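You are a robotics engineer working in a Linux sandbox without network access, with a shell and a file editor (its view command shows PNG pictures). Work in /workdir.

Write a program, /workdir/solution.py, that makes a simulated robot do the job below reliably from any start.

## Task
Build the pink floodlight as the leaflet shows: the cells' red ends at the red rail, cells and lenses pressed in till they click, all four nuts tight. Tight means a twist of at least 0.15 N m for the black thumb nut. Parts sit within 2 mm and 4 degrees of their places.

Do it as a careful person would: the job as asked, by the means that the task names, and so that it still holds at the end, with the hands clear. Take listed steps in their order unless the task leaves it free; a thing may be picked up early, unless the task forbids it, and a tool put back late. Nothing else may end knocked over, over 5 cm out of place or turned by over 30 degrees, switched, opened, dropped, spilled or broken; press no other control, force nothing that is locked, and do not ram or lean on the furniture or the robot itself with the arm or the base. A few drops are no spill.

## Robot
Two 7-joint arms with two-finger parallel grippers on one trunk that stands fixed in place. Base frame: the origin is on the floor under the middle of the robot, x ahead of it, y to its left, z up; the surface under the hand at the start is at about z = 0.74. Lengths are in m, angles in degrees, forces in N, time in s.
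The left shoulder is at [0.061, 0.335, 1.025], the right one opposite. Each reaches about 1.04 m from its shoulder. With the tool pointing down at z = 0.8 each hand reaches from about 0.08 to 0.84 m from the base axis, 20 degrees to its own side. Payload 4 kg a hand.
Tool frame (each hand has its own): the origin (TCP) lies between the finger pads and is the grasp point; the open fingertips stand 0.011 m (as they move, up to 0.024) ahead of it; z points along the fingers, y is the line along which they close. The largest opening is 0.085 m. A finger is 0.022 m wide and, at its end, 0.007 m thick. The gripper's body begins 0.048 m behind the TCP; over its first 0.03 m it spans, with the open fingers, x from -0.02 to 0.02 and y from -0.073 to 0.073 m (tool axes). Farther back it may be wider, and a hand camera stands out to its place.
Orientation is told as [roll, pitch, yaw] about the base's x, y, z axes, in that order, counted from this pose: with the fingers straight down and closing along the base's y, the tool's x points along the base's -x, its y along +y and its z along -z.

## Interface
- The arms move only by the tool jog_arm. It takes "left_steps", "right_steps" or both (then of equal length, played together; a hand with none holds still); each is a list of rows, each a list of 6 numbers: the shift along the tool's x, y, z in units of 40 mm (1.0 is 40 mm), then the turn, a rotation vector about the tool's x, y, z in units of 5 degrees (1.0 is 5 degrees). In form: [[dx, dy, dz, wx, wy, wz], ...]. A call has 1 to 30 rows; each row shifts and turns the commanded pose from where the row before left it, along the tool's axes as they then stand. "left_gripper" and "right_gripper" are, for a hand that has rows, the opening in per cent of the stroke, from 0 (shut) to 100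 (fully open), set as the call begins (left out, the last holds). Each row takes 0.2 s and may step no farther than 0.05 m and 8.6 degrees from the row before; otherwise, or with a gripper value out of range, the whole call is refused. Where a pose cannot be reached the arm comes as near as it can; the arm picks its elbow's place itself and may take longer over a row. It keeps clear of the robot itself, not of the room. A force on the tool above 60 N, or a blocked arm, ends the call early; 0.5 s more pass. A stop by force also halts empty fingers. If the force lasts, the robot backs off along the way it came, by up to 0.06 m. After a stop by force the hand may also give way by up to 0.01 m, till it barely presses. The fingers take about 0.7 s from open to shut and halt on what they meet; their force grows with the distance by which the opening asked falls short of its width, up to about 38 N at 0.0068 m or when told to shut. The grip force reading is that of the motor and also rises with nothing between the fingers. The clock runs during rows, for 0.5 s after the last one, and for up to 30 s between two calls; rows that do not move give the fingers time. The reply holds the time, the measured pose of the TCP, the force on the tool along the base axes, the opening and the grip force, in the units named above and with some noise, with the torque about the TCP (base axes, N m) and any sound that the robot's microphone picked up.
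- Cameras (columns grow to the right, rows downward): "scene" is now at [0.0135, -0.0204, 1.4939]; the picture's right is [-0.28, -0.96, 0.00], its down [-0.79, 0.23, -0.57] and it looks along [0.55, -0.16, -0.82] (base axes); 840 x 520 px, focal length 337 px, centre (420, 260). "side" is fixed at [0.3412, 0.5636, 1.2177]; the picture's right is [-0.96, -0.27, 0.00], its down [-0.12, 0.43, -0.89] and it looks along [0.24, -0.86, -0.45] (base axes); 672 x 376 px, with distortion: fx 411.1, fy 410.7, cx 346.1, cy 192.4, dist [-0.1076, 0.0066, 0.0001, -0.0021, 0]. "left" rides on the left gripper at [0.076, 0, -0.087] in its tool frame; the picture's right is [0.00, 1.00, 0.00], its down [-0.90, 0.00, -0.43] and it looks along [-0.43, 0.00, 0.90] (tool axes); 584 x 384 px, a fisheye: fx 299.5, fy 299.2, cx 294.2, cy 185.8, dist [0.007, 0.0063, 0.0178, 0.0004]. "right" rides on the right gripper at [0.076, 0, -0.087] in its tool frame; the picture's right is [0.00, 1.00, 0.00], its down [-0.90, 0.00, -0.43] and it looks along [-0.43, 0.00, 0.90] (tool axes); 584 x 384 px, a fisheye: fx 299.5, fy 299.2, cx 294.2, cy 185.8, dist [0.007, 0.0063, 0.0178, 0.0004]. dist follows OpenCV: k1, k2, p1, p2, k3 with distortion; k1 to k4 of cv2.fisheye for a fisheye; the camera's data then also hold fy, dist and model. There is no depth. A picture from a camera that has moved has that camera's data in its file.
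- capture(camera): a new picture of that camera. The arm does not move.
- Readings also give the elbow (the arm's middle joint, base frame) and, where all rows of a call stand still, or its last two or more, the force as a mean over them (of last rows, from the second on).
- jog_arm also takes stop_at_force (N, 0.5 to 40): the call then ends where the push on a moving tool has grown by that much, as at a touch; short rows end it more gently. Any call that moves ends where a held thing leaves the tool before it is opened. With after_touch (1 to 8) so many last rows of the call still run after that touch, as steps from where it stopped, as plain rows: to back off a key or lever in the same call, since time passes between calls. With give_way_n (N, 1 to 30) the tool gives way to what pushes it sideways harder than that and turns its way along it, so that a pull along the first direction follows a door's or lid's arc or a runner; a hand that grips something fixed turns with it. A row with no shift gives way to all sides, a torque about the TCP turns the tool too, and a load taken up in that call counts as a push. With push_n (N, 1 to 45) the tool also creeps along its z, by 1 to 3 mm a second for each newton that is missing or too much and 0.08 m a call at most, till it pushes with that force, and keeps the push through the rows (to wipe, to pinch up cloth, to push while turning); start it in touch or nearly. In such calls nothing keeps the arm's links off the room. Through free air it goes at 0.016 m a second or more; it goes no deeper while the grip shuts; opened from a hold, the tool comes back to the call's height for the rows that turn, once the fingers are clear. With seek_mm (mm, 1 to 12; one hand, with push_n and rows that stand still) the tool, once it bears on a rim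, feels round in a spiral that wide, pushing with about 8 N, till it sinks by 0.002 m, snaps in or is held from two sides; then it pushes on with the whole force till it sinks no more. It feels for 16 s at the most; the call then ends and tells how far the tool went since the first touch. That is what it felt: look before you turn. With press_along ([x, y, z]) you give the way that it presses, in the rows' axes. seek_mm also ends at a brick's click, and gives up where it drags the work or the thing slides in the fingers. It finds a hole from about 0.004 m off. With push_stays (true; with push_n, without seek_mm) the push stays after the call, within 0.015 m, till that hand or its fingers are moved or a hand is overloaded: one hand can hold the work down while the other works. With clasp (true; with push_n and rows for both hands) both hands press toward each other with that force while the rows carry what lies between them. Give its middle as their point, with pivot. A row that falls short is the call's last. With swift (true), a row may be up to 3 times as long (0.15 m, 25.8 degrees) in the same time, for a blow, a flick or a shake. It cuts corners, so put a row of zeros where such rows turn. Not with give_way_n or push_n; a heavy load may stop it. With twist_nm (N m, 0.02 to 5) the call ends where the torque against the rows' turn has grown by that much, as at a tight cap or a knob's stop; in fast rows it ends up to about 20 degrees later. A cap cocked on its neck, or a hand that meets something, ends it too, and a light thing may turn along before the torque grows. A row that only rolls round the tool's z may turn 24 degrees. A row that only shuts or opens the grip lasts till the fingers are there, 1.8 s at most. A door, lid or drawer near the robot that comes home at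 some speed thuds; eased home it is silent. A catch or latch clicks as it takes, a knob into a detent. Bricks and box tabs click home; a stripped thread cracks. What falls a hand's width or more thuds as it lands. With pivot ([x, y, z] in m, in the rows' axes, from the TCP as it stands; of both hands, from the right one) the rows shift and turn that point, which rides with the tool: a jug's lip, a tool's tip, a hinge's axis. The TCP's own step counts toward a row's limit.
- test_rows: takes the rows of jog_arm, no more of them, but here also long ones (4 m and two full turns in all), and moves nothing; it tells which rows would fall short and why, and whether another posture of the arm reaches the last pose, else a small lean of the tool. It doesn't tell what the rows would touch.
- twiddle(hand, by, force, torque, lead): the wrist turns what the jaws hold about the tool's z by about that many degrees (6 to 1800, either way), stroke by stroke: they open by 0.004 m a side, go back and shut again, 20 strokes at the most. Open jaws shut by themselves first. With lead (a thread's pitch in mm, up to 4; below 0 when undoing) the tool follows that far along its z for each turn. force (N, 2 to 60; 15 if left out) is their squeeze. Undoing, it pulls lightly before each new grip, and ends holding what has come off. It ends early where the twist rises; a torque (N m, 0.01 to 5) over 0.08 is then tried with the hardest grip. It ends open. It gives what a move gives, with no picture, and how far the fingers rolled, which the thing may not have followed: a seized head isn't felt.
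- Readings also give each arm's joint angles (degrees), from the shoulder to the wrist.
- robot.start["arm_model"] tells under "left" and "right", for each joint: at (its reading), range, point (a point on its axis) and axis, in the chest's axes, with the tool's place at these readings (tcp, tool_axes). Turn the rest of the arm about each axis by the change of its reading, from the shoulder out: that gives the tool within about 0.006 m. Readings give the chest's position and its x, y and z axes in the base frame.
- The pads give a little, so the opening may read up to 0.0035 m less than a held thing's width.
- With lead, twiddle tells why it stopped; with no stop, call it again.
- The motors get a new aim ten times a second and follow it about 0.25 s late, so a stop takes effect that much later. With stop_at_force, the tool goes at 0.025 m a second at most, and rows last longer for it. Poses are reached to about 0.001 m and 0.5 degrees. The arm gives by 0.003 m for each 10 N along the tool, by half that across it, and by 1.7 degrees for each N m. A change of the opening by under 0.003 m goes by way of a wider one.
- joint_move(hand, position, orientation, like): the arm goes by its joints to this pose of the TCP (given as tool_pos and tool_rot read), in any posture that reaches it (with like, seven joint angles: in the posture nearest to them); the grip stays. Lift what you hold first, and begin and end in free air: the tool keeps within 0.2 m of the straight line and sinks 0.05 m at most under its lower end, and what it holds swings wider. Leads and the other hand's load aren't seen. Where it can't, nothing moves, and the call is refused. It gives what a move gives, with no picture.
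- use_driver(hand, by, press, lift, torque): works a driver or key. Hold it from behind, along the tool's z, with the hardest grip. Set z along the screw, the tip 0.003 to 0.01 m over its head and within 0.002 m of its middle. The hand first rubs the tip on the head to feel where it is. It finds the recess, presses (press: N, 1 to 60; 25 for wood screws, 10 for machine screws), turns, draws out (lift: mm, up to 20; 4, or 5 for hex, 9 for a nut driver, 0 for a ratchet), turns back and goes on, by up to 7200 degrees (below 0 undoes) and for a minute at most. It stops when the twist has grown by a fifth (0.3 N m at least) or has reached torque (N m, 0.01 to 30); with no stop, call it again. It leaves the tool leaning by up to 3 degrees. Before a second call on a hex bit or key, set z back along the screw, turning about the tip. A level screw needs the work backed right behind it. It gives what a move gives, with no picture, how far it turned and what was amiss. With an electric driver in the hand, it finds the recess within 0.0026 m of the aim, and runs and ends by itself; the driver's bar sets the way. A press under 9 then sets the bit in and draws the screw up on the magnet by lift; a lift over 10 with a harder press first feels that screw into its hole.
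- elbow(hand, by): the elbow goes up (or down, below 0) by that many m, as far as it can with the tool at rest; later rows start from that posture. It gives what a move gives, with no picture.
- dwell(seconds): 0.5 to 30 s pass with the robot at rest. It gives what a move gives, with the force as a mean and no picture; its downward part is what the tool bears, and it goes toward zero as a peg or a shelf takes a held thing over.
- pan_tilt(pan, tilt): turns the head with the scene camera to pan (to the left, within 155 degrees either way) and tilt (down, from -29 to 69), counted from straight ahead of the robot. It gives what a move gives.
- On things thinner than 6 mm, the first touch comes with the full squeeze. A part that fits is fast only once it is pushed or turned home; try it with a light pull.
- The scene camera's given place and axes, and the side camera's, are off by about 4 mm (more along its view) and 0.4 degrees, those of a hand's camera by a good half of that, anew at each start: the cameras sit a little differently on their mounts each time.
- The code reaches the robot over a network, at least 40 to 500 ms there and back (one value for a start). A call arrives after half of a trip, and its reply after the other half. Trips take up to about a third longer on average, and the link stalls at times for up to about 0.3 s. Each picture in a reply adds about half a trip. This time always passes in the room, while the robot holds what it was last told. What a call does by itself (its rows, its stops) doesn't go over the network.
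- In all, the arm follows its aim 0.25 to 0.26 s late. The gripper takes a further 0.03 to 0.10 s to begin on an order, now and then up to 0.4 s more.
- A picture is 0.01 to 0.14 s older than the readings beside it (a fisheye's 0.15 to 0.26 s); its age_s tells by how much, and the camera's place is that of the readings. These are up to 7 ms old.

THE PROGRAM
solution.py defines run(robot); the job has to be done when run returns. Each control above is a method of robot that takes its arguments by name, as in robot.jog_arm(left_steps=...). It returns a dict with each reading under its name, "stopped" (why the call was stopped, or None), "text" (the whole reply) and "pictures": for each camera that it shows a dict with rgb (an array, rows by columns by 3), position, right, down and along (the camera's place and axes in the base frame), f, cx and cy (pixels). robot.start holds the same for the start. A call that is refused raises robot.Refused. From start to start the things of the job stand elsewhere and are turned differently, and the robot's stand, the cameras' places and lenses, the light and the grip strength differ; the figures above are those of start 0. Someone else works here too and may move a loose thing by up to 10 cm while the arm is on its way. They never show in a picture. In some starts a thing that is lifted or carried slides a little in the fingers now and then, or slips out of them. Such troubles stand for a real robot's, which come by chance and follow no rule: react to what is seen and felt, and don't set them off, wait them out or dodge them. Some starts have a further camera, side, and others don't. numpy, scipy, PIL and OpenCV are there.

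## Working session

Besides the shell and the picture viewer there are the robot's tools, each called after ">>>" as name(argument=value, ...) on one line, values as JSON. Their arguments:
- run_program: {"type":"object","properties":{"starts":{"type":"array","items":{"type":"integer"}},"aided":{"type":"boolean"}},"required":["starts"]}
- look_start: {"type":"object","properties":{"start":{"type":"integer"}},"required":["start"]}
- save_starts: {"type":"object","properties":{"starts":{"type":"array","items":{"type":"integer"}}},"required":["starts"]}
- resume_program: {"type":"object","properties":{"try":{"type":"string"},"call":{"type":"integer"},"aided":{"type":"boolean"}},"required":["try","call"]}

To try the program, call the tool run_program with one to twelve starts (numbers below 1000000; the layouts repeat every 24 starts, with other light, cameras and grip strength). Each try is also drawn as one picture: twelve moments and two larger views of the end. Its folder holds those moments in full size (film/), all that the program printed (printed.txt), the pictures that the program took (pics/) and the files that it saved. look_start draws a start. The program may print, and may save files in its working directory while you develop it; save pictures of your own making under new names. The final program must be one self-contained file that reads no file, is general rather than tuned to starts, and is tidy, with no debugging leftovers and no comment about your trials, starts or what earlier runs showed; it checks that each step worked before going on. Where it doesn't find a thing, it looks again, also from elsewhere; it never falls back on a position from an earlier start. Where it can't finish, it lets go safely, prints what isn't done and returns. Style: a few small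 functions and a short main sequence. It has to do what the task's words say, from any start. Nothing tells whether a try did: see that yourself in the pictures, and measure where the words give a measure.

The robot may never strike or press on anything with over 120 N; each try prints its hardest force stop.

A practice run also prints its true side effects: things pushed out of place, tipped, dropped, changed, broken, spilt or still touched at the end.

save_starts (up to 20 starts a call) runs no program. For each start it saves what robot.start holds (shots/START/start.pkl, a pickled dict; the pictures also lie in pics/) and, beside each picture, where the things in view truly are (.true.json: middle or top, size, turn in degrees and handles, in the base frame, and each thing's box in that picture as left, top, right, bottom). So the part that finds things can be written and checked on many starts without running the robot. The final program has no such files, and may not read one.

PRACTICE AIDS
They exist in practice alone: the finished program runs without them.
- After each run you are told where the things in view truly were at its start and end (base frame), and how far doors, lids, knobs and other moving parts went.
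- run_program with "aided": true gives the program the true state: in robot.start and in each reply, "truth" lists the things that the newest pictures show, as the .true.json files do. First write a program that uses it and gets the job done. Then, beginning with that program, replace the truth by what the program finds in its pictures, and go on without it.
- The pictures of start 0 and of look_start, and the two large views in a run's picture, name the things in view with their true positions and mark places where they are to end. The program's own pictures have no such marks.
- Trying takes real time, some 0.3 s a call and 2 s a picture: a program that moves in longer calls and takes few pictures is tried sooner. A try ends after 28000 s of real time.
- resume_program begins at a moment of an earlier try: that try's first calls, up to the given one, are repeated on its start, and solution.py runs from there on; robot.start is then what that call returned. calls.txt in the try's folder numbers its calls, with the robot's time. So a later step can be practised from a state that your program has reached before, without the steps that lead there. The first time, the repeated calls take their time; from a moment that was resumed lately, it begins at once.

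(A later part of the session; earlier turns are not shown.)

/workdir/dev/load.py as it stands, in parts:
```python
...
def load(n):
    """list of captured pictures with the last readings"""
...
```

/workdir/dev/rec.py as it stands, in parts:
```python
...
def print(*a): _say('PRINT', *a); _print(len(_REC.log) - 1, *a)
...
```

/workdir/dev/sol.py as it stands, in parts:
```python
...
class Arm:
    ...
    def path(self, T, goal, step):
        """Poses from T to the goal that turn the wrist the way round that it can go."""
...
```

>>> run_program(starts=[78,79,80,81,82,83,84,85,86,87,88,89])

```text
start 78: the program ran to its end; ended at 1160 s after 583 calls; force stops 0; side effects: none; picture: runs/039_start78/film.png
truly, at the start (base frame, m): floodlight case middle [0.719, -0.087, 0.775], turned -90.0 degrees; lamp board middle [0.579, -0.349, 0.748], turned -93.0 degrees; pink filter middle [0.761, -0.322, 0.746], turned -87.0 degrees; front frame middle [0.764, 0.182, 0.751], turned -103.0 degrees; lithium cell middle [0.53, 0.233, 0.749], turned 158.0 degrees; lithium cell middle [0.619, 0.163, 0.759], turned 90.0 degrees; lithium cell middle [0.619, 0.121, 0.759], turned -90.0 degrees; lamp lens middle [0.473, 0.081, 0.749], turned -50.0 degrees; lamp lens middle [0.556, 0.043, 0.749], turned -106.0 degrees; lamp lens middle [0.533, -0.054, 0.749], turned -68.0 degrees; lamp lens middle [0.658, 0.06, 0.749], turned -128.0 degrees; lamp lens middle [0.552, -0.125, 0.749], turned -82.0 degrees; lamp lens middle [0.598, -0.059, 0.749], turned -99.0 degrees; black thumb nut middle [0.516, -0.189, 0.748], turned 19.0 degrees; black thumb nut middle [0.481, -0.141, 0.748], turned -159.0 degrees; black thumb nut middle [0.642, -0.188, 0.748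], turned -66.0 degrees
truly, at the end (base frame, m): floodlight case middle [0.72, -0.089, 0.775], turned -89.0 degrees; lamp board middle [0.72, -0.089, 0.776], turned -89.0 degrees; pink filter middle [0.72, -0.088, 0.796], turned 91.0 degrees; front frame middle [0.719, -0.088, 0.807], turned -89.0 degrees; lithium cell middle [0.72, -0.127, 0.757], turned -89.0 degrees; lithium cell middle [0.719, -0.051, 0.757], turned -89.0 degrees; lithium cell middle [0.72, -0.089, 0.757], turned -90.0 degrees; lamp lens middle [0.697, -0.129, 0.779], turned -104.0 degrees; lamp lens middle [0.696, -0.089, 0.779], turned -146.0 degrees; lamp lens middle [0.695, -0.049, 0.779], turned -95.0 degrees; lamp lens middle [0.745, -0.128, 0.779], turned 173.0 degrees; lamp lens middle [0.744, -0.088, 0.779], turned -98.0 degrees; lamp lens middle [0.743, -0.048, 0.779], turned -124.0 degrees; black thumb nut middle [0.677, -0.003, 0.809], turned 16.0 degrees; black thumb nut middle [0.761, -0.002, 0.809], turned -129.0 degrees; black thumb nut middle [0.679, -0.175, 0.809], turned -75.0 degrees
The floodlight is built.

start 79: the program ran to its end; ended at 1203 s after 635 calls; force stops 0; side effects: none; picture: runs/039_start79/film.png
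truly, at the start (base frame, m): floodlight case middle [0.683, -0.052, 0.775], turned -90.0 degrees; lamp board middle [0.546, -0.37, 0.748], turned 24.0 degrees; pink filter middle [0.723, -0.277, 0.746], turned -90.0 degrees; front frame middle [0.727, 0.168, 0.751], turned -85.0 degrees; lithium cell middle [0.566, 0.283, 0.755], turned -159.0 degrees; lithium cell middle [0.483, 0.233, 0.749], turned 43.0 degrees; lithium cell middle [0.579, 0.16, 0.759], turned -83.0 degrees; lamp lens middle [0.5, 0.081, 0.749], turned -158.0 degrees; lamp lens middle [0.448, 0.054, 0.749], turned -45.0 degrees; lamp lens middle [0.47, 0.014, 0.749], turned 10.0 degrees; lamp lens middle [0.586, 0.043, 0.749], turned 110.0 degrees; lamp lens middle [0.526, -0.009, 0.749], turned -92.0 degrees; lamp lens middle [0.606, -0.089, 0.749], turned -99.0 degrees; black thumb nut middle [0.488, -0.046, 0.748], turned -45.0 degrees; black thumb nut middle [0.471, -0.186, 0.748], turned 134.0 degrees; black thumb nut middle [0.608, -0.195, 0.748], turned -94.0 degrees
truly, at the end (base frame, m): floodlight case middle [0.674, -0.022, 0.775], turned -86.0 degrees; lamp board middle [0.675, -0.022, 0.776], turned 94.0 degrees; pink filter middle [0.674, -0.022, 0.796], turned -86.0 degrees; front frame middle [0.673, -0.022, 0.807], turned -86.0 degrees; lithium cell middle [0.671, 0.016, 0.757], turned -86.0 degrees; lithium cell middle [0.677, -0.06, 0.757], turned -86.0 degrees; lithium cell middle [0.674, -0.022, 0.757], turned -86.0 degrees; lamp lens middle [0.651, -0.023, 0.779], turned 178.0 degrees; lamp lens middle [0.696, 0.02, 0.779], turned -39.0 degrees; lamp lens middle [0.699, -0.02, 0.779], turned -29.0 degrees; lamp lens middle [0.701, -0.06, 0.779], turned 100.0 degrees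; lamp lens middle [0.648, 0.017, 0.779], turned -129.0 degrees; lamp lens middle [0.654, -0.063, 0.779], turned -156.0 degrees; black thumb nut middle [0.722, -0.105, 0.809], turned -66.0 degrees; black thumb nut middle [0.626, 0.06, 0.809], turned 142.0 degrees; black thumb nut middle [0.71, 0.067, 0.809], turned -97.0 degrees
the right hand did not get to its place; trying again
the right hand did not get to its place; trying again
The floodlight is built.

start 80: the program ran to its end; ended at 1108 s after 879 calls; force stops 0; side effects: none; picture: runs/039_start80/film.png
truly, at the start (base frame, m): floodlight case middle [0.683, -0.123, 0.775], turned -90.0 degrees; lamp board middle [0.569, -0.343, 0.748], turned -111.0 degrees; pink filter middle [0.732, -0.358, 0.746], turned -105.0 degrees; front frame middle [0.722, 0.13, 0.751], turned -92.0 degrees; lithium cell middle [0.511, 0.243, 0.749], turned 133.0 degrees; lithium cell middle [0.593, 0.13, 0.759], turned 89.0 degrees; lithium cell middle [0.505, 0.05, 0.749], turned 34.0 degrees; lamp lens middle [0.488, -0.011, 0.749], turned 39.0 degrees; lamp lens middle [0.446, -0.037, 0.749], turned -180.0 degrees; lamp lens middle [0.452, -0.099, 0.749], turned -92.0 degrees; lamp lens middle [0.508, -0.086, 0.749], turned -85.0 degrees; lamp lens middle [0.551, -0.025, 0.749], turned -125.0 degrees; lamp lens middle [0.583, -0.101, 0.749], turned -64.0 degrees; black thumb nut middle [0.474, -0.174, 0.748], turned -83.0 degrees; black thumb nut middle [0.501, -0.25, 0.748], turned -117.0 degrees; black thumb nut middle [0.537, -0.181, 0.748], turned -105.0 degrees
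truly, at the end (base frame, m): floodlight case middle [0.688, -0.122, 0.775], turned -89.0 degrees; lamp board middle [0.689, -0.123, 0.776], turned -89.0 degrees; pink filter middle [0.689, -0.123, 0.796], turned -89.0 degrees; front frame middle [0.689, -0.122, 0.807], turned -89.0 degrees; lithium cell middle [0.689, -0.16, 0.757], turned -89.0 degrees; lithium cell middle [0.688, -0.084, 0.757], turned -89.0 degrees; lithium cell middle [0.688, -0.122, 0.757], turned -89.0 degrees; lamp lens middle [0.712, -0.083, 0.779], turned 42.0 degrees; lamp lens middle [0.665, -0.164, 0.779], turned 171.0 degrees; lamp lens middle [0.664, -0.084, 0.779], turned -90.0 degrees; lamp lens middle [0.713, -0.163, 0.779], turned -110.0 degrees; lamp lens middle [0.713, -0.123, 0.779], turned -151.0 degrees; lamp lens middle [0.665, -0.124, 0.779], turned -81.0 degrees; black thumb nut middle [0.729, -0.036, 0.815], turned -84.0 degrees; black thumb nut middle [0.648, -0.209, 0.815], turned -132.0 degrees; black thumb nut middle [0.732, -0.208, 0.815], turned -111.0 degrees
a part slipped out of the right hand; trying again
the right hand did not get to its place; trying again
the right hand did not get to its place; trying again
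the right hand did not get to its place; trying again
no nut was found within reach; trying again
the right hand did not get to its place; trying again
the right hand did not get to its place; trying again
the right hand did not get to its place; trying again
the right hand did not get to its place; trying again
Stopped: a nut could not be fitted
Not done: 1 x nut to fit, 4 x nut to tighten

start 81: the program ran to its end; ended at 1011 s after 576 calls; force stops 0; side effects: none; picture: runs/039_start81/film.png
truly, at the start (base frame, m): floodlight case middle [0.683, -0.048, 0.775], turned -95.0 degrees; lamp board middle [0.567, -0.369, 0.748], turned 157.0 degrees; pink filter middle [0.723, -0.277, 0.746], turned -90.0 degrees; front frame middle [0.743, 0.216, 0.751], turned -93.0 degrees; lithium cell middle [0.472, 0.289, 0.749], turned -15.0 degrees; lithium cell middle [0.476, 0.101, 0.749], turned -91.0 degrees; lithium cell middle [0.589, 0.175, 0.759], turned -95.0 degrees; lamp lens middle [0.444, 0.044, 0.749], turned 173.0 degrees; lamp lens middle [0.502, 0.033, 0.749], turned -94.0 degrees; lamp lens middle [0.483, -0.05, 0.749], turned -156.0 degrees; lamp lens middle [0.628, 0.1, 0.749], turned -67.0 degrees; lamp lens middle [0.55, 0.055, 0.749], turned -92.0 degrees; lamp lens middle [0.568, -0.042, 0.749], turned -56.0 degrees; black thumb nut middle [0.472, -0.117, 0.748], turned -60.0 degrees; black thumb nut middle [0.494, -0.22, 0.748], turned -60.0 degrees; black thumb nut middle [0.554, -0.117, 0.748], turned -89.0 degrees
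truly, at the end (base frame, m): floodlight case middle [0.685, -0.051, 0.775], turned -95.0 degrees; lamp board middle [0.686, -0.052, 0.776], turned -95.0 degrees; pink filter middle [0.685, -0.051, 0.796], turned -95.0 degrees; front frame middle [0.685, -0.051, 0.807], turned -95.0 degrees; lithium cell middle [0.689, -0.013, 0.757], turned -95.0 degrees; lithium cell middle [0.681, -0.089, 0.757], turned -96.0 degrees; lithium cell middle [0.685, -0.051, 0.757], turned -96.0 degrees; lamp lens middle [0.658, -0.089, 0.779], turned 166.0 degrees; lamp lens middle [0.713, -0.014, 0.779], turned -146.0 degrees; lamp lens middle [0.666, -0.009, 0.779], turned 171.0 degrees; lamp lens middle [0.662, -0.049, 0.779], turned -124.0 degrees; lamp lens middle [0.706, -0.094, 0.779], turned -129.0 degrees; lamp lens middle [0.71, -0.054, 0.779], turned -88.0 degrees; black thumb nut middle [0.635, -0.132, 0.809], turned -76.0 degrees; black thumb nut middle [0.651, 0.039, 0.809], turned -42.0 degrees; black thumb nut middle [0.719, -0.14, 0.809], turned -118.0 degrees
the lens is no longer where it was; trying again
The floodlight is built.

start 82: the program ran to its end; ended at 999 s after 545 calls; force stops 0; side effects: none; picture: runs/039_start82/film.png
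truly, at the start (base frame, m): floodlight case middle [0.719, -0.158, 0.775], turned -90.0 degrees; lamp board middle [0.588, -0.477, 0.748], turned -101.0 degrees; pink filter middle [0.759, -0.383, 0.746], turned -90.0 degrees; front frame middle [0.749, 0.079, 0.751], turned -72.0 degrees; lithium cell middle [0.622, 0.242, 0.749], turned -30.0 degrees; lithium cell middle [0.512, 0.052, 0.749], turned 77.0 degrees; lithium cell middle [0.625, 0.054, 0.759], turned -84.0 degrees; lamp lens middle [0.561, -0.061, 0.749], turned -135.0 degrees; lamp lens middle [0.519, -0.091, 0.749], turned -75.0 degrees; lamp lens middle [0.498, -0.161, 0.749], turned -85.0 degrees; lamp lens middle [0.58, -0.011, 0.749], turned 154.0 degrees; lamp lens middle [0.618, -0.063, 0.749], turned -160.0 degrees; lamp lens middle [0.595, -0.11, 0.749], turned -83.0 degrees; black thumb nut middle [0.517, -0.209, 0.748], turned 105.0 degrees; black thumb nut middle [0.549, -0.335, 0.748], turned -6.0 degrees; black thumb nut middle [0.6, -0.243, 0.748], turned -114.0 degrees
truly, at the end (base frame, m): floodlight case middle [0.72, -0.16, 0.775], turned -89.0 degrees; lamp board middle [0.721, -0.16, 0.776], turned 91.0 degrees; pink filter middle [0.721, -0.16, 0.796], turned 91.0 degrees; front frame middle [0.72, -0.159, 0.807], turned -89.0 degrees; lithium cell middle [0.72, -0.16, 0.757], turned -89.0 degrees; lithium cell middle [0.721, -0.198, 0.757], turned -89.0 degrees; lithium cell middle [0.72, -0.122, 0.757], turned -90.0 degrees; lamp lens middle [0.744, -0.12, 0.779], turned -164.0 degrees; lamp lens middle [0.696, -0.12, 0.779], turned -102.0 degrees; lamp lens middle [0.697, -0.16, 0.779], turned -97.0 degrees; lamp lens middle [0.697, -0.2, 0.779], turned 124.0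 degrees; lamp lens middle [0.745, -0.16, 0.779], turned -172.0 degrees; lamp lens middle [0.745, -0.2, 0.779], turned -135.0 degrees; black thumb nut middle [0.68, -0.247, 0.809], turned 107.0 degrees; black thumb nut middle [0.677, -0.075, 0.809], turned -22.0 degrees; black thumb nut middle [0.764, -0.245, 0.809], turned -141.0 degrees
The floodlight is built.

start 83: the program ran to its end; ended at 1045 s after 565 calls; force stops 0; side effects: none; picture: runs/039_start83/film.png
truly, at the start (base frame, m): floodlight case middle [0.683, 0.019, 0.775], turned -90.0 degrees; lamp board middle [0.547, -0.298, 0.748], turned 42.0 degrees; pink filter middle [0.723, -0.206, 0.746], turned -90.0 degrees; front frame middle [0.723, 0.244, 0.751], turned -90.0 degrees; lithium cell middle [0.614, 0.375, 0.749], turned 26.0 degrees; lithium cell middle [0.483, 0.304, 0.749], turned 117.0 degrees; lithium cell middle [0.499, 0.216, 0.749], turned -162.0 degrees; lamp lens middle [0.492, 0.143, 0.749], turned -117.0 degrees; lamp lens middle [0.467, 0.075, 0.749], turned 88.0 degrees; lamp lens middle [0.46, -0.01, 0.749], turned -96.0 degrees; lamp lens middle [0.603, 0.15, 0.749], turned -73.0 degrees; lamp lens middle [0.549, 0.126, 0.749], turned 50.0 degrees; lamp lens middle [0.595, -0.059, 0.749], turned -72.0 degrees; black thumb nut middle [0.519, -0.154, 0.748], turned -41.0 degrees; black thumb nut middle [0.454, -0.073, 0.748], turned 176.0 degrees; black thumb nut middle [0.517, -0.043, 0.748], turned -101.0 degrees
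truly, at the end (base frame, m): floodlight case middle [0.687, 0.018, 0.775], turned -90.0 degrees; lamp board middle [0.687, 0.018, 0.776], turned 90.0 degrees; pink filter middle [0.687, 0.017, 0.796], turned -90.0 degrees; front frame middle [0.686, 0.018, 0.807], turned -90.0 degrees; lithium cell middle [0.687, 0.018, 0.757], turned 90.0 degrees; lithium cell middle [0.687, -0.02, 0.758], turned -90.0 degrees; lithium cell middle [0.687, 0.056, 0.757], turned -90.0 degrees; lamp lens middle [0.663, -0.023, 0.779], turned -162.0 degrees; lamp lens middle [0.71, 0.058, 0.779], turned 118.0 degrees; lamp lens middle [0.663, 0.017, 0.779], turned -80.0 degrees; lamp lens middle [0.711, 0.018, 0.779], turned 17.0 degrees; lamp lens middle [0.711, -0.022, 0.779], turned 5.0 degrees; lamp lens middle [0.662, 0.057, 0.779], turned -88.0 degrees; black thumb nut middle [0.644, 0.104, 0.809], turned -72.0 degrees; black thumb nut middle [0.645, -0.068, 0.809], turned -164.0 degrees; black thumb nut middle [0.729, -0.068, 0.809], turned -141.0 degrees
a part slipped out of the right hand; trying again
The floodlight is built.

start 84: the program ran to its end; ended at 1038 s after 594 calls; force stops 0; side effects: none; picture: runs/039_start84/film.png
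truly, at the start (base frame, m): floodlight case middle [0.754, -0.193, 0.775], turned -90.0 degrees; lamp board middle [0.644, -0.431, 0.748], turned -75.0 degrees; pink filter middle [0.795, -0.419, 0.746], turned -95.0 degrees; front frame middle [0.794, 0.032, 0.751], turned -90.0 degrees; lithium cell middle [0.57, 0.163, 0.749], turned -52.0 degrees; lithium cell middle [0.553, -0.003, 0.749], turned 55.0 degrees; lithium cell middle [0.67, -0.045, 0.749], turned 56.0 degrees; lamp lens middle [0.504, -0.098, 0.749], turned -94.0 degrees; lamp lens middle [0.56, -0.083, 0.749], turned -162.0 degrees; lamp lens middle [0.564, -0.175, 0.749], turned -81.0 degrees; lamp lens middle [0.622, -0.059, 0.749], turned 117.0 degrees; lamp lens middle [0.59, -0.124, 0.749], turned -80.0 degrees; lamp lens middle [0.658, -0.104, 0.749], turned -95.0 degrees; black thumb nut middle [0.539, -0.214, 0.748], turned -111.0 degrees; black thumb nut middle [0.554, -0.319, 0.748], turned 21.0 degrees; black thumb nut middle [0.603, -0.256, 0.748], turned -101.0 degrees
truly, at the end (base frame, m): floodlight case middle [0.759, -0.193, 0.775], turned -89.0 degrees; lamp board middle [0.759, -0.193, 0.776], turned 91.0 degrees; pink filter middle [0.759, -0.193, 0.796], turned -89.0 degrees; front frame middle [0.758, -0.192, 0.807], turned -89.0 degrees; lithium cell middle [0.759, -0.193, 0.757], turned -90.0 degrees; lithium cell middle [0.758, -0.155, 0.757], turned -90.0 degrees; lithium cell middle [0.759, -0.231, 0.757], turned -90.0 degrees; lamp lens middle [0.736, -0.233, 0.779], turned -88.0 degrees; lamp lens middle [0.735, -0.193, 0.779], turned 170.0 degrees; lamp lens middle [0.735, -0.153, 0.779], turned -98.0 degrees; lamp lens middle [0.784, -0.233, 0.779],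 turned 99.0 degrees; lamp lens middle [0.783, -0.153, 0.779], turned -96.0 degrees; lamp lens middle [0.783, -0.193, 0.779], turned -112.0 degrees; black thumb nut middle [0.801, -0.278, 0.809], turned -122.0 degrees; black thumb nut middle [0.716, -0.107, 0.809], turned 26.0 degrees; black thumb nut middle [0.717, -0.279, 0.809], turned -126.0 degrees
a part slipped out of the right hand; trying again
The floodlight is built.

start 85: the program ran to its end; ended at 1083 s after 642 calls; force stops 0; side effects: none; picture: runs/039_start85/film.png
truly, at the start (base frame, m): floodlight case middle [0.683, -0.052, 0.775], turned -90.0 degrees; lamp board middle [0.532, -0.33, 0.748], turned -42.0 degrees; pink filter middle [0.71, -0.291, 0.746], turned -89.0 degrees; front frame middle [0.723, 0.173, 0.751], turned -90.0 degrees; lithium cell middle [0.59, 0.245, 0.759], turned -87.0 degrees; lithium cell middle [0.522, 0.308, 0.749], turned -34.0 degrees; lithium cell middle [0.499, 0.145, 0.749], turned 23.0 degrees; lamp lens middle [0.498, 0.047, 0.749], turned 28.0 degrees; lamp lens middle [0.461, -0.008, 0.749], turned 95.0 degrees; lamp lens middle [0.483, -0.06, 0.749], turned -104.0 degrees; lamp lens middle [0.6, 0.062, 0.749], turned 125.0 degrees; lamp lens middle [0.549, 0.089, 0.749], turned -120.0 degrees; lamp lens middle [0.611, 0.005, 0.749], turned -59.0 degrees; black thumb nut middle [0.45, -0.106, 0.748], turned -132.0 degrees; black thumb nut middle [0.611, -0.192, 0.748], turned 162.0 degrees; black thumb nut middle [0.528, -0.111, 0.748], turned -88.0 degrees
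truly, at the end (base frame, m): floodlight case middle [0.688, -0.053, 0.775], turned -90.0 degrees; lamp board middle [0.688, -0.053, 0.776], turned 90.0 degrees; pink filter middle [0.687, -0.053, 0.796], turned -90.0 degrees; front frame middle [0.687, -0.053, 0.807], turned -90.0 degrees; lithium cell middle [0.688, -0.053, 0.757], turned -90.0 degrees; lithium cell middle [0.688, -0.015, 0.757], turned -90.0 degrees; lithium cell middle [0.688, -0.091, 0.757], turned -90.0 degrees; lamp lens middle [0.663, -0.013, 0.779], turned -25.0 degrees; lamp lens middle [0.664, -0.053, 0.779], turned 82.0 degrees; lamp lens middle [0.712, -0.093, 0.779], turned -124.0 degrees; lamp lens middle [0.711, -0.013, 0.779], turned 126.0 degrees; lamp lens middle [0.712, -0.053, 0.779], turned -163.0 degrees; lamp lens middle [0.664, -0.093, 0.779], turned -39.0 degrees; black thumb nut middle [0.646, 0.033, 0.809], turned -145.0 degrees; black thumb nut middle [0.646, -0.139, 0.809], turned 157.0 degrees; black thumb nut middle [0.73, 0.033, 0.809], turned -87.0 degrees
a part slipped out of the right hand; trying again
a part slipped out of the right hand; trying again
a part slipped out of the right hand; trying again
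the nut has shifted in the fingers; trying again
The floodlight is built.

start 86: the program ran to its end; ended at 1067 s after 599 calls; force stops 0; side effects: none; picture: runs/039_start86/film.png
truly, at the start (base frame, m): floodlight case middle [0.719, -0.016, 0.775], turned -90.0 degrees; lamp board middle [0.603, -0.261, 0.748], turned -92.0 degrees; pink filter middle [0.76, -0.243, 0.746], turned -91.0 degrees; front frame middle [0.744, 0.216, 0.751], turned -93.0 degrees; lithium cell middle [0.601, 0.333, 0.749], turned -37.0 degrees; lithium cell middle [0.521, 0.256, 0.749], turned 115.0 degrees; lithium cell middle [0.629, 0.171, 0.759], turned -91.0 degrees; lamp lens middle [0.525, 0.173, 0.749], turned 97.0 degrees; lamp lens middle [0.56, 0.056, 0.749], turned -56.0 degrees; lamp lens middle [0.504, 0.025, 0.749], turned -56.0 degrees; lamp lens middle [0.581, 0.098, 0.749], turned -93.0 degrees; lamp lens middle [0.62, 0.076, 0.749], turned 138.0 degrees; lamp lens middle [0.586, 0.002, 0.749], turned -68.0 degrees; black thumb nut middle [0.516, -0.054, 0.748], turned 32.0 degrees; black thumb nut middle [0.519, -0.135, 0.748], turned 27.0 degrees; black thumb nut middle [0.555, -0.088, 0.748], turned -85.0 degrees
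truly, at the end (base frame, m): floodlight case middle [0.725, -0.016, 0.775], turned -90.0 degrees; lamp board middle [0.725, -0.016, 0.776], turned -90.0 degrees; pink filter middle [0.725, -0.016, 0.796], turned -90.0 degrees; front frame middle [0.724, -0.016, 0.807], turned -90.0 degrees; lithium cell middle [0.725, -0.054, 0.757], turned -90.0 degrees; lithium cell middle [0.725, -0.016, 0.757], turned -90.0 degrees; lithium cell middle [0.724, 0.022, 0.757], turned -90.0 degrees; lamp lens middle [0.701, -0.016, 0.779], turned 56.0 degrees; lamp lens middle [0.749, 0.024, 0.779], turned -28.0 degrees; lamp lens middle [0.702, -0.056, 0.779], turned -132.0 degrees; lamp lens middle [0.749, -0.016, 0.779], turned -141.0 degrees; lamp lens middle [0.701, 0.024, 0.779], turned 168.0 degrees; lamp lens middle [0.75, -0.056, 0.779], turned -99.0 degrees; black thumb nut middle [0.682, 0.07, 0.809], turned 18.0 degrees; black thumb nut middle [0.683, -0.102, 0.809], turned 14.0 degrees; black thumb nut middle [0.767, -0.102, 0.809], turned -111.0 degrees
a part slipped out of the left hand; trying again
The floodlight is built.

start 87: the program ran to its end; ended at 1011 s after 561 calls; force stops 0; side effects: none; picture: runs/039_start87/film.png
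truly, at the start (base frame, m): floodlight case middle [0.683, -0.052, 0.775], turned -90.0 degrees; lamp board middle [0.553, -0.3, 0.748], turned 144.0 degrees; pink filter middle [0.742, -0.289, 0.746], turned -46.0 degrees; front frame middle [0.732, 0.214, 0.751], turned -99.0 degrees; lithium cell middle [0.529, 0.265, 0.749], turned 122.0 degrees; lithium cell middle [0.486, 0.169, 0.749], turned 104.0 degrees; lithium cell middle [0.593, 0.154, 0.759], turned -90.0 degrees; lamp lens middle [0.47, 0.086, 0.749], turned -39.0 degrees; lamp lens middle [0.483, 0.028, 0.749], turned -61.0 degrees; lamp lens middle [0.449, -0.028, 0.749], turned 90.0 degrees; lamp lens middle [0.51, -0.013, 0.749], turned -109.0 degrees; lamp lens middle [0.525, 0.064, 0.749], turned -64.0 degrees; lamp lens middle [0.562, -0.033, 0.749], turned -121.0 degrees; black thumb nut middle [0.479, -0.074, 0.748], turned -64.0 degrees; black thumb nut middle [0.455, -0.176, 0.748], turned -132.0 degrees; black thumb nut middle [0.584, -0.196, 0.748], turned -82.0 degrees
truly, at the end (base frame, m): floodlight case middle [0.685, -0.051, 0.775], turned -89.0 degrees; lamp board middle [0.685, -0.051, 0.776], turned -89.0 degrees; pink filter middle [0.685, -0.052, 0.796], turned 91.0 degrees; front frame middle [0.684, -0.051, 0.807], turned -89.0 degrees; lithium cell middle [0.686, -0.089, 0.757], turned -89.0 degrees; lithium cell middle [0.685, -0.013, 0.757], turned -89.0 degrees; lithium cell middle [0.685, -0.051, 0.757], turned -89.0 degrees; lamp lens middle [0.661, -0.052, 0.779], turned -81.0 degrees; lamp lens middle [0.66, -0.012, 0.779], turned -105.0 degrees; lamp lens middle [0.662, -0.092, 0.779], turned 90.0 degrees; lamp lens middle [0.709, -0.051, 0.779], turned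 -138.0 degrees; lamp lens middle [0.71, -0.091, 0.779], turned -103.0 degrees; lamp lens middle [0.708, -0.011, 0.779], turned -147.0 degrees; black thumb nut middle [0.726, 0.035, 0.809], turned -68.0 degrees; black thumb nut middle [0.642, 0.034, 0.809], turned -125.0 degrees; black thumb nut middle [0.728, -0.137, 0.809], turned -97.0 degrees
the nut is no longer where it was; trying again
The floodlight is built.

start 88: the program ran to its end; ended at 1023 s after 553 calls; force stops 0; side effects: none; picture: runs/039_start88/film.png
truly, at the start (base frame, m): floodlight case middle [0.683, -0.123, 0.775], turned -90.0 degrees; lamp board middle [0.577, -0.43, 0.748], turned -43.0 degrees; pink filter middle [0.723, -0.348, 0.746], turned -90.0 degrees; front frame middle [0.723, 0.123, 0.751], turned -83.0 degrees; lithium cell middle [0.52, 0.208, 0.749], turned -53.0 degrees; lithium cell middle [0.484, 0.091, 0.749], turned 42.0 degrees; lithium cell middle [0.58, 0.1, 0.759], turned -96.0 degrees; lamp lens middle [0.477, -0.01, 0.749], turned -60.0 degrees; lamp lens middle [0.456, -0.059, 0.749], turned 145.0 degrees; lamp lens middle [0.468, -0.167, 0.749], turned -104.0 degrees; lamp lens middle [0.586, 0.002, 0.749], turned -58.0 degrees; lamp lens middle [0.532, -0.053, 0.749], turned -79.0 degrees; lamp lens middle [0.512, -0.143, 0.749], turned -72.0 degrees; black thumb nut middle [0.523, -0.322, 0.748], turned 6.0 degrees; black thumb nut middle [0.532, -0.222, 0.748], turned 121.0 degrees; black thumb nut middle [0.55, -0.172, 0.748], turned -75.0 degrees
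truly, at the end (base frame, m): floodlight case middle [0.688, -0.123, 0.775], turned -89.0 degrees; lamp board middle [0.688, -0.124, 0.776], turned 91.0 degrees; pink filter middle [0.687, -0.124, 0.796], turned 91.0 degrees; front frame middle [0.687, -0.123, 0.807], turned -89.0 degrees; lithium cell middle [0.688, -0.161, 0.757], turned 90.0 degrees; lithium cell middle [0.687, -0.085, 0.757], turned -89.0 degrees; lithium cell middle [0.688, -0.123, 0.757], turned -89.0 degrees; lamp lens middle [0.712, -0.163, 0.779], turned -66.0 degrees; lamp lens middle [0.664, -0.124, 0.779], turned 116.0 degrees; lamp lens middle [0.711, -0.083, 0.779], turned -131.0 degrees; lamp lens middle [0.664, -0.164, 0.779], turned -72.0 degrees; lamp lens middle [0.712, -0.123, 0.779], turned -106.0 degrees; lamp lens middle [0.663, -0.084, 0.779], turned -98.0 degrees; black thumb nut middle [0.644, -0.038, 0.809], turned 3.0 degrees; black thumb nut middle [0.728, -0.037, 0.809], turned 128.0 degrees; black thumb nut middle [0.731, -0.209, 0.809], turned -90.0 degrees
the lens is no longer where it was; trying again
The floodlight is built.

start 89: the program ran to its end; ended at 1074 s after 550 calls; force stops 0; side effects: none; picture: runs/039_start89/film.png
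truly, at the start (base frame, m): floodlight case middle [0.683, -0.052, 0.775], turned -90.0 degrees; lamp board middle [0.567, -0.318, 0.748], turned -84.0 degrees; pink filter middle [0.717, -0.294, 0.746], turned -86.0 degrees; front frame middle [0.723, 0.173, 0.751], turned -90.0 degrees; lithium cell middle [0.559, 0.296, 0.749], turned -161.0 degrees; lithium cell middle [0.486, 0.219, 0.749], turned 154.0 degrees; lithium cell middle [0.51, 0.117, 0.749], turned -168.0 degrees; lamp lens middle [0.449, 0.07, 0.749], turned -116.0 degrees; lamp lens middle [0.479, 0.032, 0.749], turned -87.0 degrees; lamp lens middle [0.463, -0.026, 0.749], turned 22.0 degrees; lamp lens middle [0.594, 0.063, 0.749], turned 48.0 degrees; lamp lens middle [0.513, -0.005, 0.749], turned -78.0 degrees; lamp lens middle [0.589, -0.139, 0.749], turned -94.0 degrees; black thumb nut middle [0.491, -0.072, 0.748], turned 61.0 degrees; black thumb nut middle [0.461, -0.123, 0.748], turned -170.0 degrees; black thumb nut middle [0.53, -0.114, 0.748], turned -86.0 degrees
truly, at the end (base frame, m): floodlight case middle [0.683, -0.053, 0.775], turned -89.0 degrees; lamp board middle [0.683, -0.054, 0.776], turned 91.0 degrees; pink filter middle [0.683, -0.054, 0.796], turned 91.0 degrees; front frame middle [0.682, -0.053, 0.807], turned -89.0 degrees; lithium cell middle [0.683, -0.053, 0.757], turned -89.0 degrees; lithium cell middle [0.684, -0.091, 0.757], turned -89.0 degrees; lithium cell middle [0.682, -0.015, 0.757], turned -89.0 degrees; lamp lens middle [0.706, -0.013, 0.779], turned -112.0 degrees; lamp lens middle [0.658, -0.014, 0.779], turned -50.0 degrees; lamp lens middle [0.66, -0.094, 0.779], turned -16.0 degrees; lamp lens middle [0.659, -0.054, 0.779], turned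 -55.0 degrees; lamp lens middle [0.707, -0.053, 0.779], turned -121.0 degrees; lamp lens middle [0.708, -0.093, 0.779], turned -121.0 degrees; black thumb nut middle [0.723, 0.034, 0.809], turned 66.0 degrees; black thumb nut middle [0.639, 0.032, 0.809], turned -168.0 degrees; black thumb nut middle [0.727, -0.138, 0.809], turned -107.0 degrees
The floodlight is built.
```

```bash
cd /workdir; ls runs/039_start80 runs/039_start80/film; cat runs/039_start80/printed.txt; head -5 runs/039_start80/calls.txt | cut -c1-300; ls runs/039_start80/pics | wc -l; ls runs/039_start80/pics | tail -5
```

```text
runs/039_start80:
calls.txt
film
film.png
pics
printed.txt
solution.py

runs/039_start80/film:
00_0s.png
01_46s.png
02_122s.png
03_174s.png
04_265s.png
05_440s.png
06_508s.png
07_616s.png
08_697s.png
09_783s.png
10_1012s.png
11_1108s.png
a part slipped out of the right hand; trying again
the right hand did not get to its place; trying again
the right hand did not get to its place; trying again
the right hand did not get to its place; trying again
no nut was found within reach; trying again
the right hand did not get to its place; trying again
the right hand did not get to its place; trying again
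the right hand did not get to its place; trying again
the right hand did not get to its place; trying again
Stopped: a nut could not be fitted
Not done: 1 x nut to fit, 4 x nut to tighten
1 5.4 s jog_arm
2 6.2 s joint_move
3 11.5 s jog_arm
4 14.1 s joint_move
5 14.1 s capture
686
912_right.png
914_right.json
914_right.png
916_right.json
916_right.png
```

View /workdir/runs/039_start80/film.png

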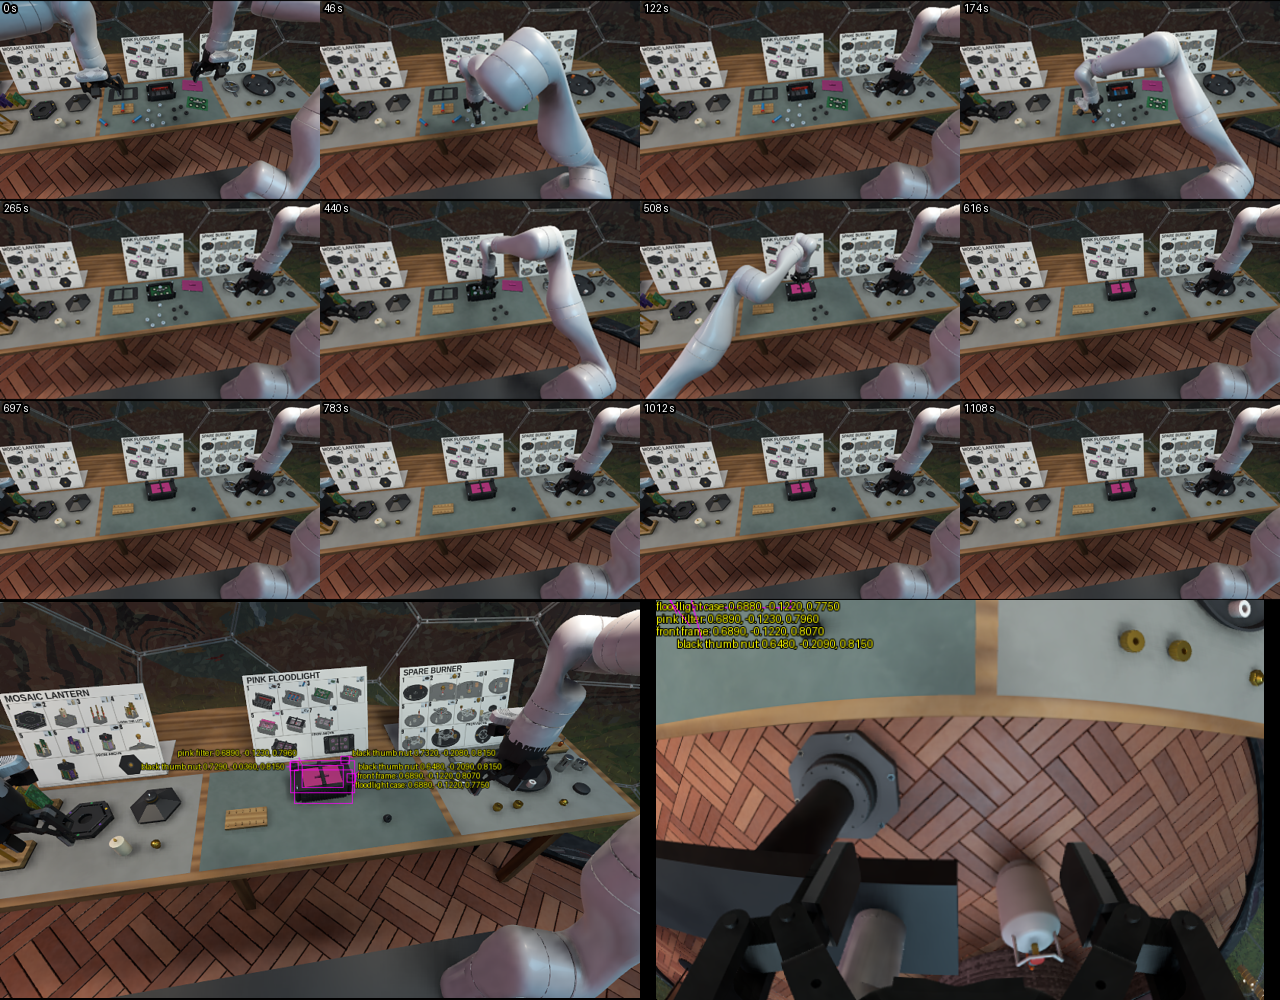

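```bash
cd /workdir && python - <<'E'
import json,glob,os,numpy as np,cv2
fs=sorted(glob.glob('runs/039_start80/pics/*.json'),key=lambda f:int(os.path.basename(f).split('_')[0]))
print(json.load(open(fs[-1])))
for f in fs:
    n=int(os.path.basename(f).split('_')[0])
    if 400<n<640:
        j=json.load(open(f)); print(os.path.basename(f)[:-5],np.round(j['position'],3).tolist() if 'scene' not in f else '',end='; ')
E
```

```text
{'position': [0.7889, -0.215, 0.9514], 'right': [-0.2557, -0.9668, -0.0014], 'down': [-0.8932, 0.2357, 0.3831], 'along': [-0.37, 0.0991, -0.9237], 'f': 299.5, 'cx': 294.2, 'cy': 185.8, 'fy': 299.2, 'dist': [0.007, 0.0063, 0.0178, 0.0004], 'model': 'fisheye', 'age_s': 0.231}
403_right [0.69, -0.123, 0.976]; 406_scene ; 408_right [0.58, -0.15, 0.958]; 410_right [0.612, -0.214, 0.958]; 412_right [0.612, -0.214, 0.891]; 419_right [0.687, -0.122, 0.983]; 421_right [0.591, -0.186, 0.985]; 423_right [0.563, -0.132, 0.986]; 425_right [0.566, -0.24, 0.983]; 427_right [0.689, -0.123, 0.982]; 430_scene ; 432_right [0.479, -0.086, 0.957]; 434_right [0.528, -0.142, 0.956]; 436_right [0.535, -0.159, 0.892]; 441_right [0.779, -0.002, 0.957]; 443_right [0.77, 0.01, 0.946]; 454_right [0.689, -0.122, 0.977]; 457_scene ; 459_right [0.542, -0.164, 0.951]; 461_right [0.573, -0.23, 0.95]; 463_right [0.572, -0.232, 0.88]; 468_right [0.719, -0.192, 0.95]; 470_right [0.712, -0.172, 0.938]; 480_right [0.69, -0.122, 0.978]; 484_scene ; 486_right [0.576, -0.354, 0.949]; 488_right [0.59, -0.293, 0.951]; 490_right [0.537, -0.295, 0.948]; 492_right [0.586, -0.234, 0.948]; 494_right [0.771, -0.545, 0.95]; 496_right [0.767, -0.611, 0.952]; 498_right [0.717, -0.598, 0.949]; 500_right [0.75, -0.668, 0.951]; 502_right [0.815, -0.08, 0.963]; 504_right [0.813, -0.018, 0.964]; 506_right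 [0.767, -0.03, 0.963]; 508_right [0.798, 0.041, 0.966]; 510_right [0.757, -0.51, 0.951]; 512_right [0.75, -0.571, 0.95]; 514_right [0.702, -0.558, 0.949]; 516_right [0.732, -0.629, 0.947]; 519_right [0.814, -0.288, 0.953]; 521_right [0.842, -0.228, 0.954]; 523_right [0.792, -0.214, 0.955]; 526_right [0.691, -0.124, 0.987]; 529_scene ; 531_right [0.576, -0.358, 0.947]; 533_right [0.589, -0.294, 0.948]; 535_right [0.539, -0.295, 0.948]; 537_right [0.591, -0.235, 0.948]; 539_right [0.771, -0.549, 0.95]; 541_right [0.767, -0.611, 0.951]; 543_right [0.721, -0.602, 0.948]; 545_right [0.753, -0.671, 0.95]; 547_right [0.821, -0.08, 0.965]; 549_right [0.814, -0.018, 0.962]; 551_right [0.766, -0.029, 0.962]; 553_right [0.798, 0.042, 0.964]; 555_right [0.815, -0.287, 0.954]; 557_right [0.84, -0.228, 0.952]; 559_right [0.793, -0.213, 0.951]; 562_right [0.69, -0.126, 0.99]; 566_scene ; 568_right [0.579, -0.354, 0.95]; 570_right [0.591, -0.293, 0.951]; 572_right [0.539, -0.294, 0.95]; 574_right [0.588, -0.235, 0.947]; 576_right [0.768, -0.548, 0.947]; 578_right [0.763, -0.609, 0.95]; 580_right [0.715, -0.596, 0.951]; 582_right [0.748, -0.668, 0.95]; 584_right [0.821, -0.079, 0.963]; 586_right [0.814, -0.018, 0.965]; 588_right [0.768, -0.031, 0.963]; 590_right [0.801, 0.04, 0.964]; 592_right [0.753, -0.511, 0.947]; 594_right [0.747, -0.572, 0.948]; 596_right [0.7, -0.556, 0.95]; 598_right [0.732, -0.628, 0.95]; 600_right [0.811, -0.288, 0.954]; 602_right [0.839, -0.228, 0.952]; 604_right [0.789, -0.213, 0.952]; 609_right [0.688, -0.122, 0.991]; 612_scene ; 614_right [0.578, -0.355, 0.948]; 616_right [0.587, -0.295, 0.948]; 618_right [0.538, -0.296, 0.951]; 620_right [0.588, -0.233, 0.948]; 622_right [0.77, -0.549, 0.946]; 624_right [0.768, -0.612, 0.948]; 626_right [0.719, -0.598, 0.948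]; 628_right [0.752, -0.671, 0.949]; 630_right [0.819, -0.084, 0.962]; 632_right [0.816, -0.018, 0.962]; 634_right [0.765, -0.032, 0.965]; 636_right [0.798, 0.04, 0.965]; 638_right [0.757, -0.507, 0.948]; 
```

```bash
cd /workdir && python - <<'E'
import cv2,numpy as np
ims=[cv2.imread(f'runs/039_start80/pics/{n}_right.png') for n in (412,425,486,488)]
cv2.imwrite('v/a.png',np.vstack([np.hstack(ims[:2]),np.hstack(ims[2:])]))
E
```

```text
(no output)
```

View /workdir/v/a.png

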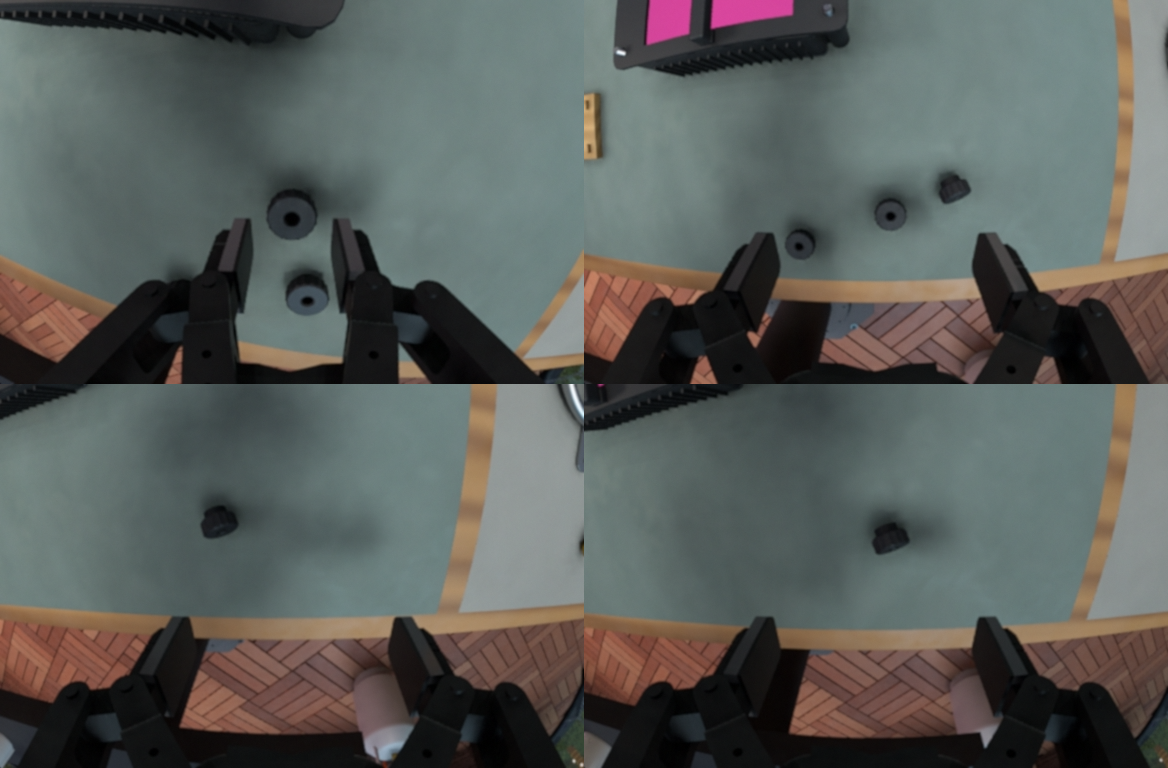

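```bash
cd /workdir && python - <<'E'
import json,glob,os,numpy as np,cv2
fs=sorted(glob.glob('runs/039_start79/pics/*.json'),key=lambda f:int(os.path.basename(f).split('_')[0]))
for f in fs:
    n=int(os.path.basename(f).split('_')[0])
    if 28<n<215:
        j=json.load(open(f)); print('\n' if 'scene' in f else '',os.path.basename(f)[:5],*(np.round(np.array(j['position'])*1000).astype(int).tolist() if 'scene' not in f else ''),end=';')
print()
for a,b in zip(fs,fs[1:]):
    if 'scene' in b and 'scene' not in a: print(os.path.basename(a)[:5],*np.round(np.array(json.load(open(a))['position'][:2])*1000).astype(int),end='; ')
E
```

```text
 030_r 508 107 965; 033_r 589 4 953; 035_r 409 69 965; 038_r 548 62 964; 040_r 395 6 953;
 044_s; 046_r 678 -48 1034; 049_r 686 -54 986;
 052_s; 055_r 385 233 957; 057_r 438 281 958; 059_r 436 285 883; 067_r 753 -80 953; 069_r 751 -78 896; 079_r 687 -52 977;
 083_s; 085_l 538 204 962; 088_l 592 236 962; 090_l 576 257 910; 096_l 742 -27 961; 099_l 742 -25 907; 108_l 687 -51 976;
 112_s; 114_l 640 236 959; 116_l 632 163 960; 121_r 643 168 897; 127_r 747 -52 958; 129_r 749 -49 902; 138_r 686 -50 976;
 142_s; 144_r 588 -285 947; 146_r 614 -341 949; 148_r 613 -341 885; 154_r 682 23 951; 156_r 682 24 930; 164_r 688 -51 977;
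 168_s; 170_r 448 136 954; 172_r 519 62 952; 174_r 521 62 890; 180_r 778 -50 954; 182_r 779 -50 914; 190_r 691 -52 976;
 193_s; 195_r 445 133 956; 197_r 496 99 958; 199_r 457 63 958; 201_r 513 51 896; 207_r 774 -10 960; 209_r 773 -11 918;
000_l 332 212; 000_r 435 -183; 040_r 395 6; 049_r 686 -54; 079_r 687 -52; 108_l 687 -51; 138_r 686 -50; 164_r 688 -51; 190_r 691 -52; 217_r 689 -53; 241_r 689 -49; 267_r 688 -50; 291_r 687 -51; 317_r 679 -37; 336_r 674 -23; 368_r 675 -25; 392_r 677 -23; 416_r 676 -24; 439_l 677 -22; 467_r 679 -22; 493_r 679 -23; 520_r 677 -21; 547_l 680 -21; 
```

```bash
cd /workdir && python - <<'E'
import json,glob,os,numpy as np,cv2
fs=sorted(glob.glob('runs/039_start79/pics/*.json'),key=lambda f:int(os.path.basename(f).split('_')[0]))
fs=[f for f in fs if not os.path.basename(f).startswith('000')]
calls=[l.split() for l in open('runs/039_start79/calls.txt')]
caps=[c for c in calls if c[3]=='capture']
for f,c in zip(fs,caps):
    n=int(os.path.basename(f).split('_')[0])
    if 288<n<372:
        j=json.load(open(f)); print('call',c[0],c[1],os.path.basename(f)[:5],*(np.round(np.array(j['position'])*1000).astype(int).tolist() if 'scene' not in f else ''))
print([(c[0],c[1]) for c in calls if 268<int(c[0])<312])
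E
```

```text
call 254 447.7 291_r 687 -51 976
call 257 452.6 294_s
call 259 457.6 296_r 670 21 972
call 261 459.8 298_r 744 23 970
call 263 461.9 300_r 700 -33 971
call 265 464.2 302_r 672 -37 960
call 267 466.4 304_r 744 -33 959
call 269 468.3 306_r 745 -82 960
call 271 470.1 308_r 758 -39 960
call 275 478.9 313_r 686 -52 986
call 277 480.8 315_r 672 -51 1035
call 279 483.1 317_r 679 -37 987
call 282 488.0 320_s
call 284 492.6 322_r 667 -22 960
call 286 494.8 324_r 739 -19 960
call 288 496.8 326_r 695 -78 961
call 290 499.5 328_r 754 -29 961
call 294 508.6 332_r 679 -38 986
call 296 510.6 334_r 667 -37 1035
call 298 513.0 336_r 674 -23 986
call 301 518.0 340_s
call 303 522.7 342_r 636 -1 950
call 305 524.6 344_r 671 -51 949
call 307 526.8 346_r 628 -75 950
call 309 531.3 348_r 615 -90 915
call 320 552.5 360_r 672 -25 987
call 322 555.1 362_r 466 -14 985
call 324 557.0 364_r 436 41 984
call 326 559.1 366_r 435 -71 985
call 328 562.5 368_r 675 -25 986
call 331 567.5 371_s
[('269', '468.3'), ('270', '469.8'), ('271', '470.1'), ('272', '474.9'), ('273', '476.7'), ('274', '478.6'), ('275', '478.9'), ('276', '480.6'), ('277', '480.8'), ('278', '482.8'), ('279', '483.1'), ('280', '486.8'), ('281', '487.8'), ('282', '488.0'), ('283', '492.4'), ('284', '492.6'), ('285', '494.5'), ('286', '494.8'), ('287', '496.6'), ('288', '496.8'), ('289', '499.3'), ('290', '499.5'), ('291', '504.2'), ('292', '506.5'), ('293', '508.4'), ('294', '508.6'), ('295', '510.3'), ('296', '510.6'), ('297', '512.8'), ('298', '513.0'), ('299', '516.8'), ('300', '517.7'), ('301', '518.0'), ('302', '522.4'), ('303', '522.7'), ('304', '524.4'), ('305', '524.6'), ('306', '526.5'), ('307', '526.8'), ('308', '531.1'), ('309', '531.3'), ('310', '533.0'), ('311', '535.6')]
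```

```bash
cd /workdir && python - <<'E'
import cv2,numpy as np
ims=[cv2.imread(f'runs/039_start79/pics/{n}_right.png') for n in (296,306,308,328)]
cv2.imwrite('v/a.png',cv2.resize(np.vstack([np.hstack(ims[:2]),np.hstack(ims[2:])]),None,fx=.85,fy=.85))
E
```

```text
(no output)
```

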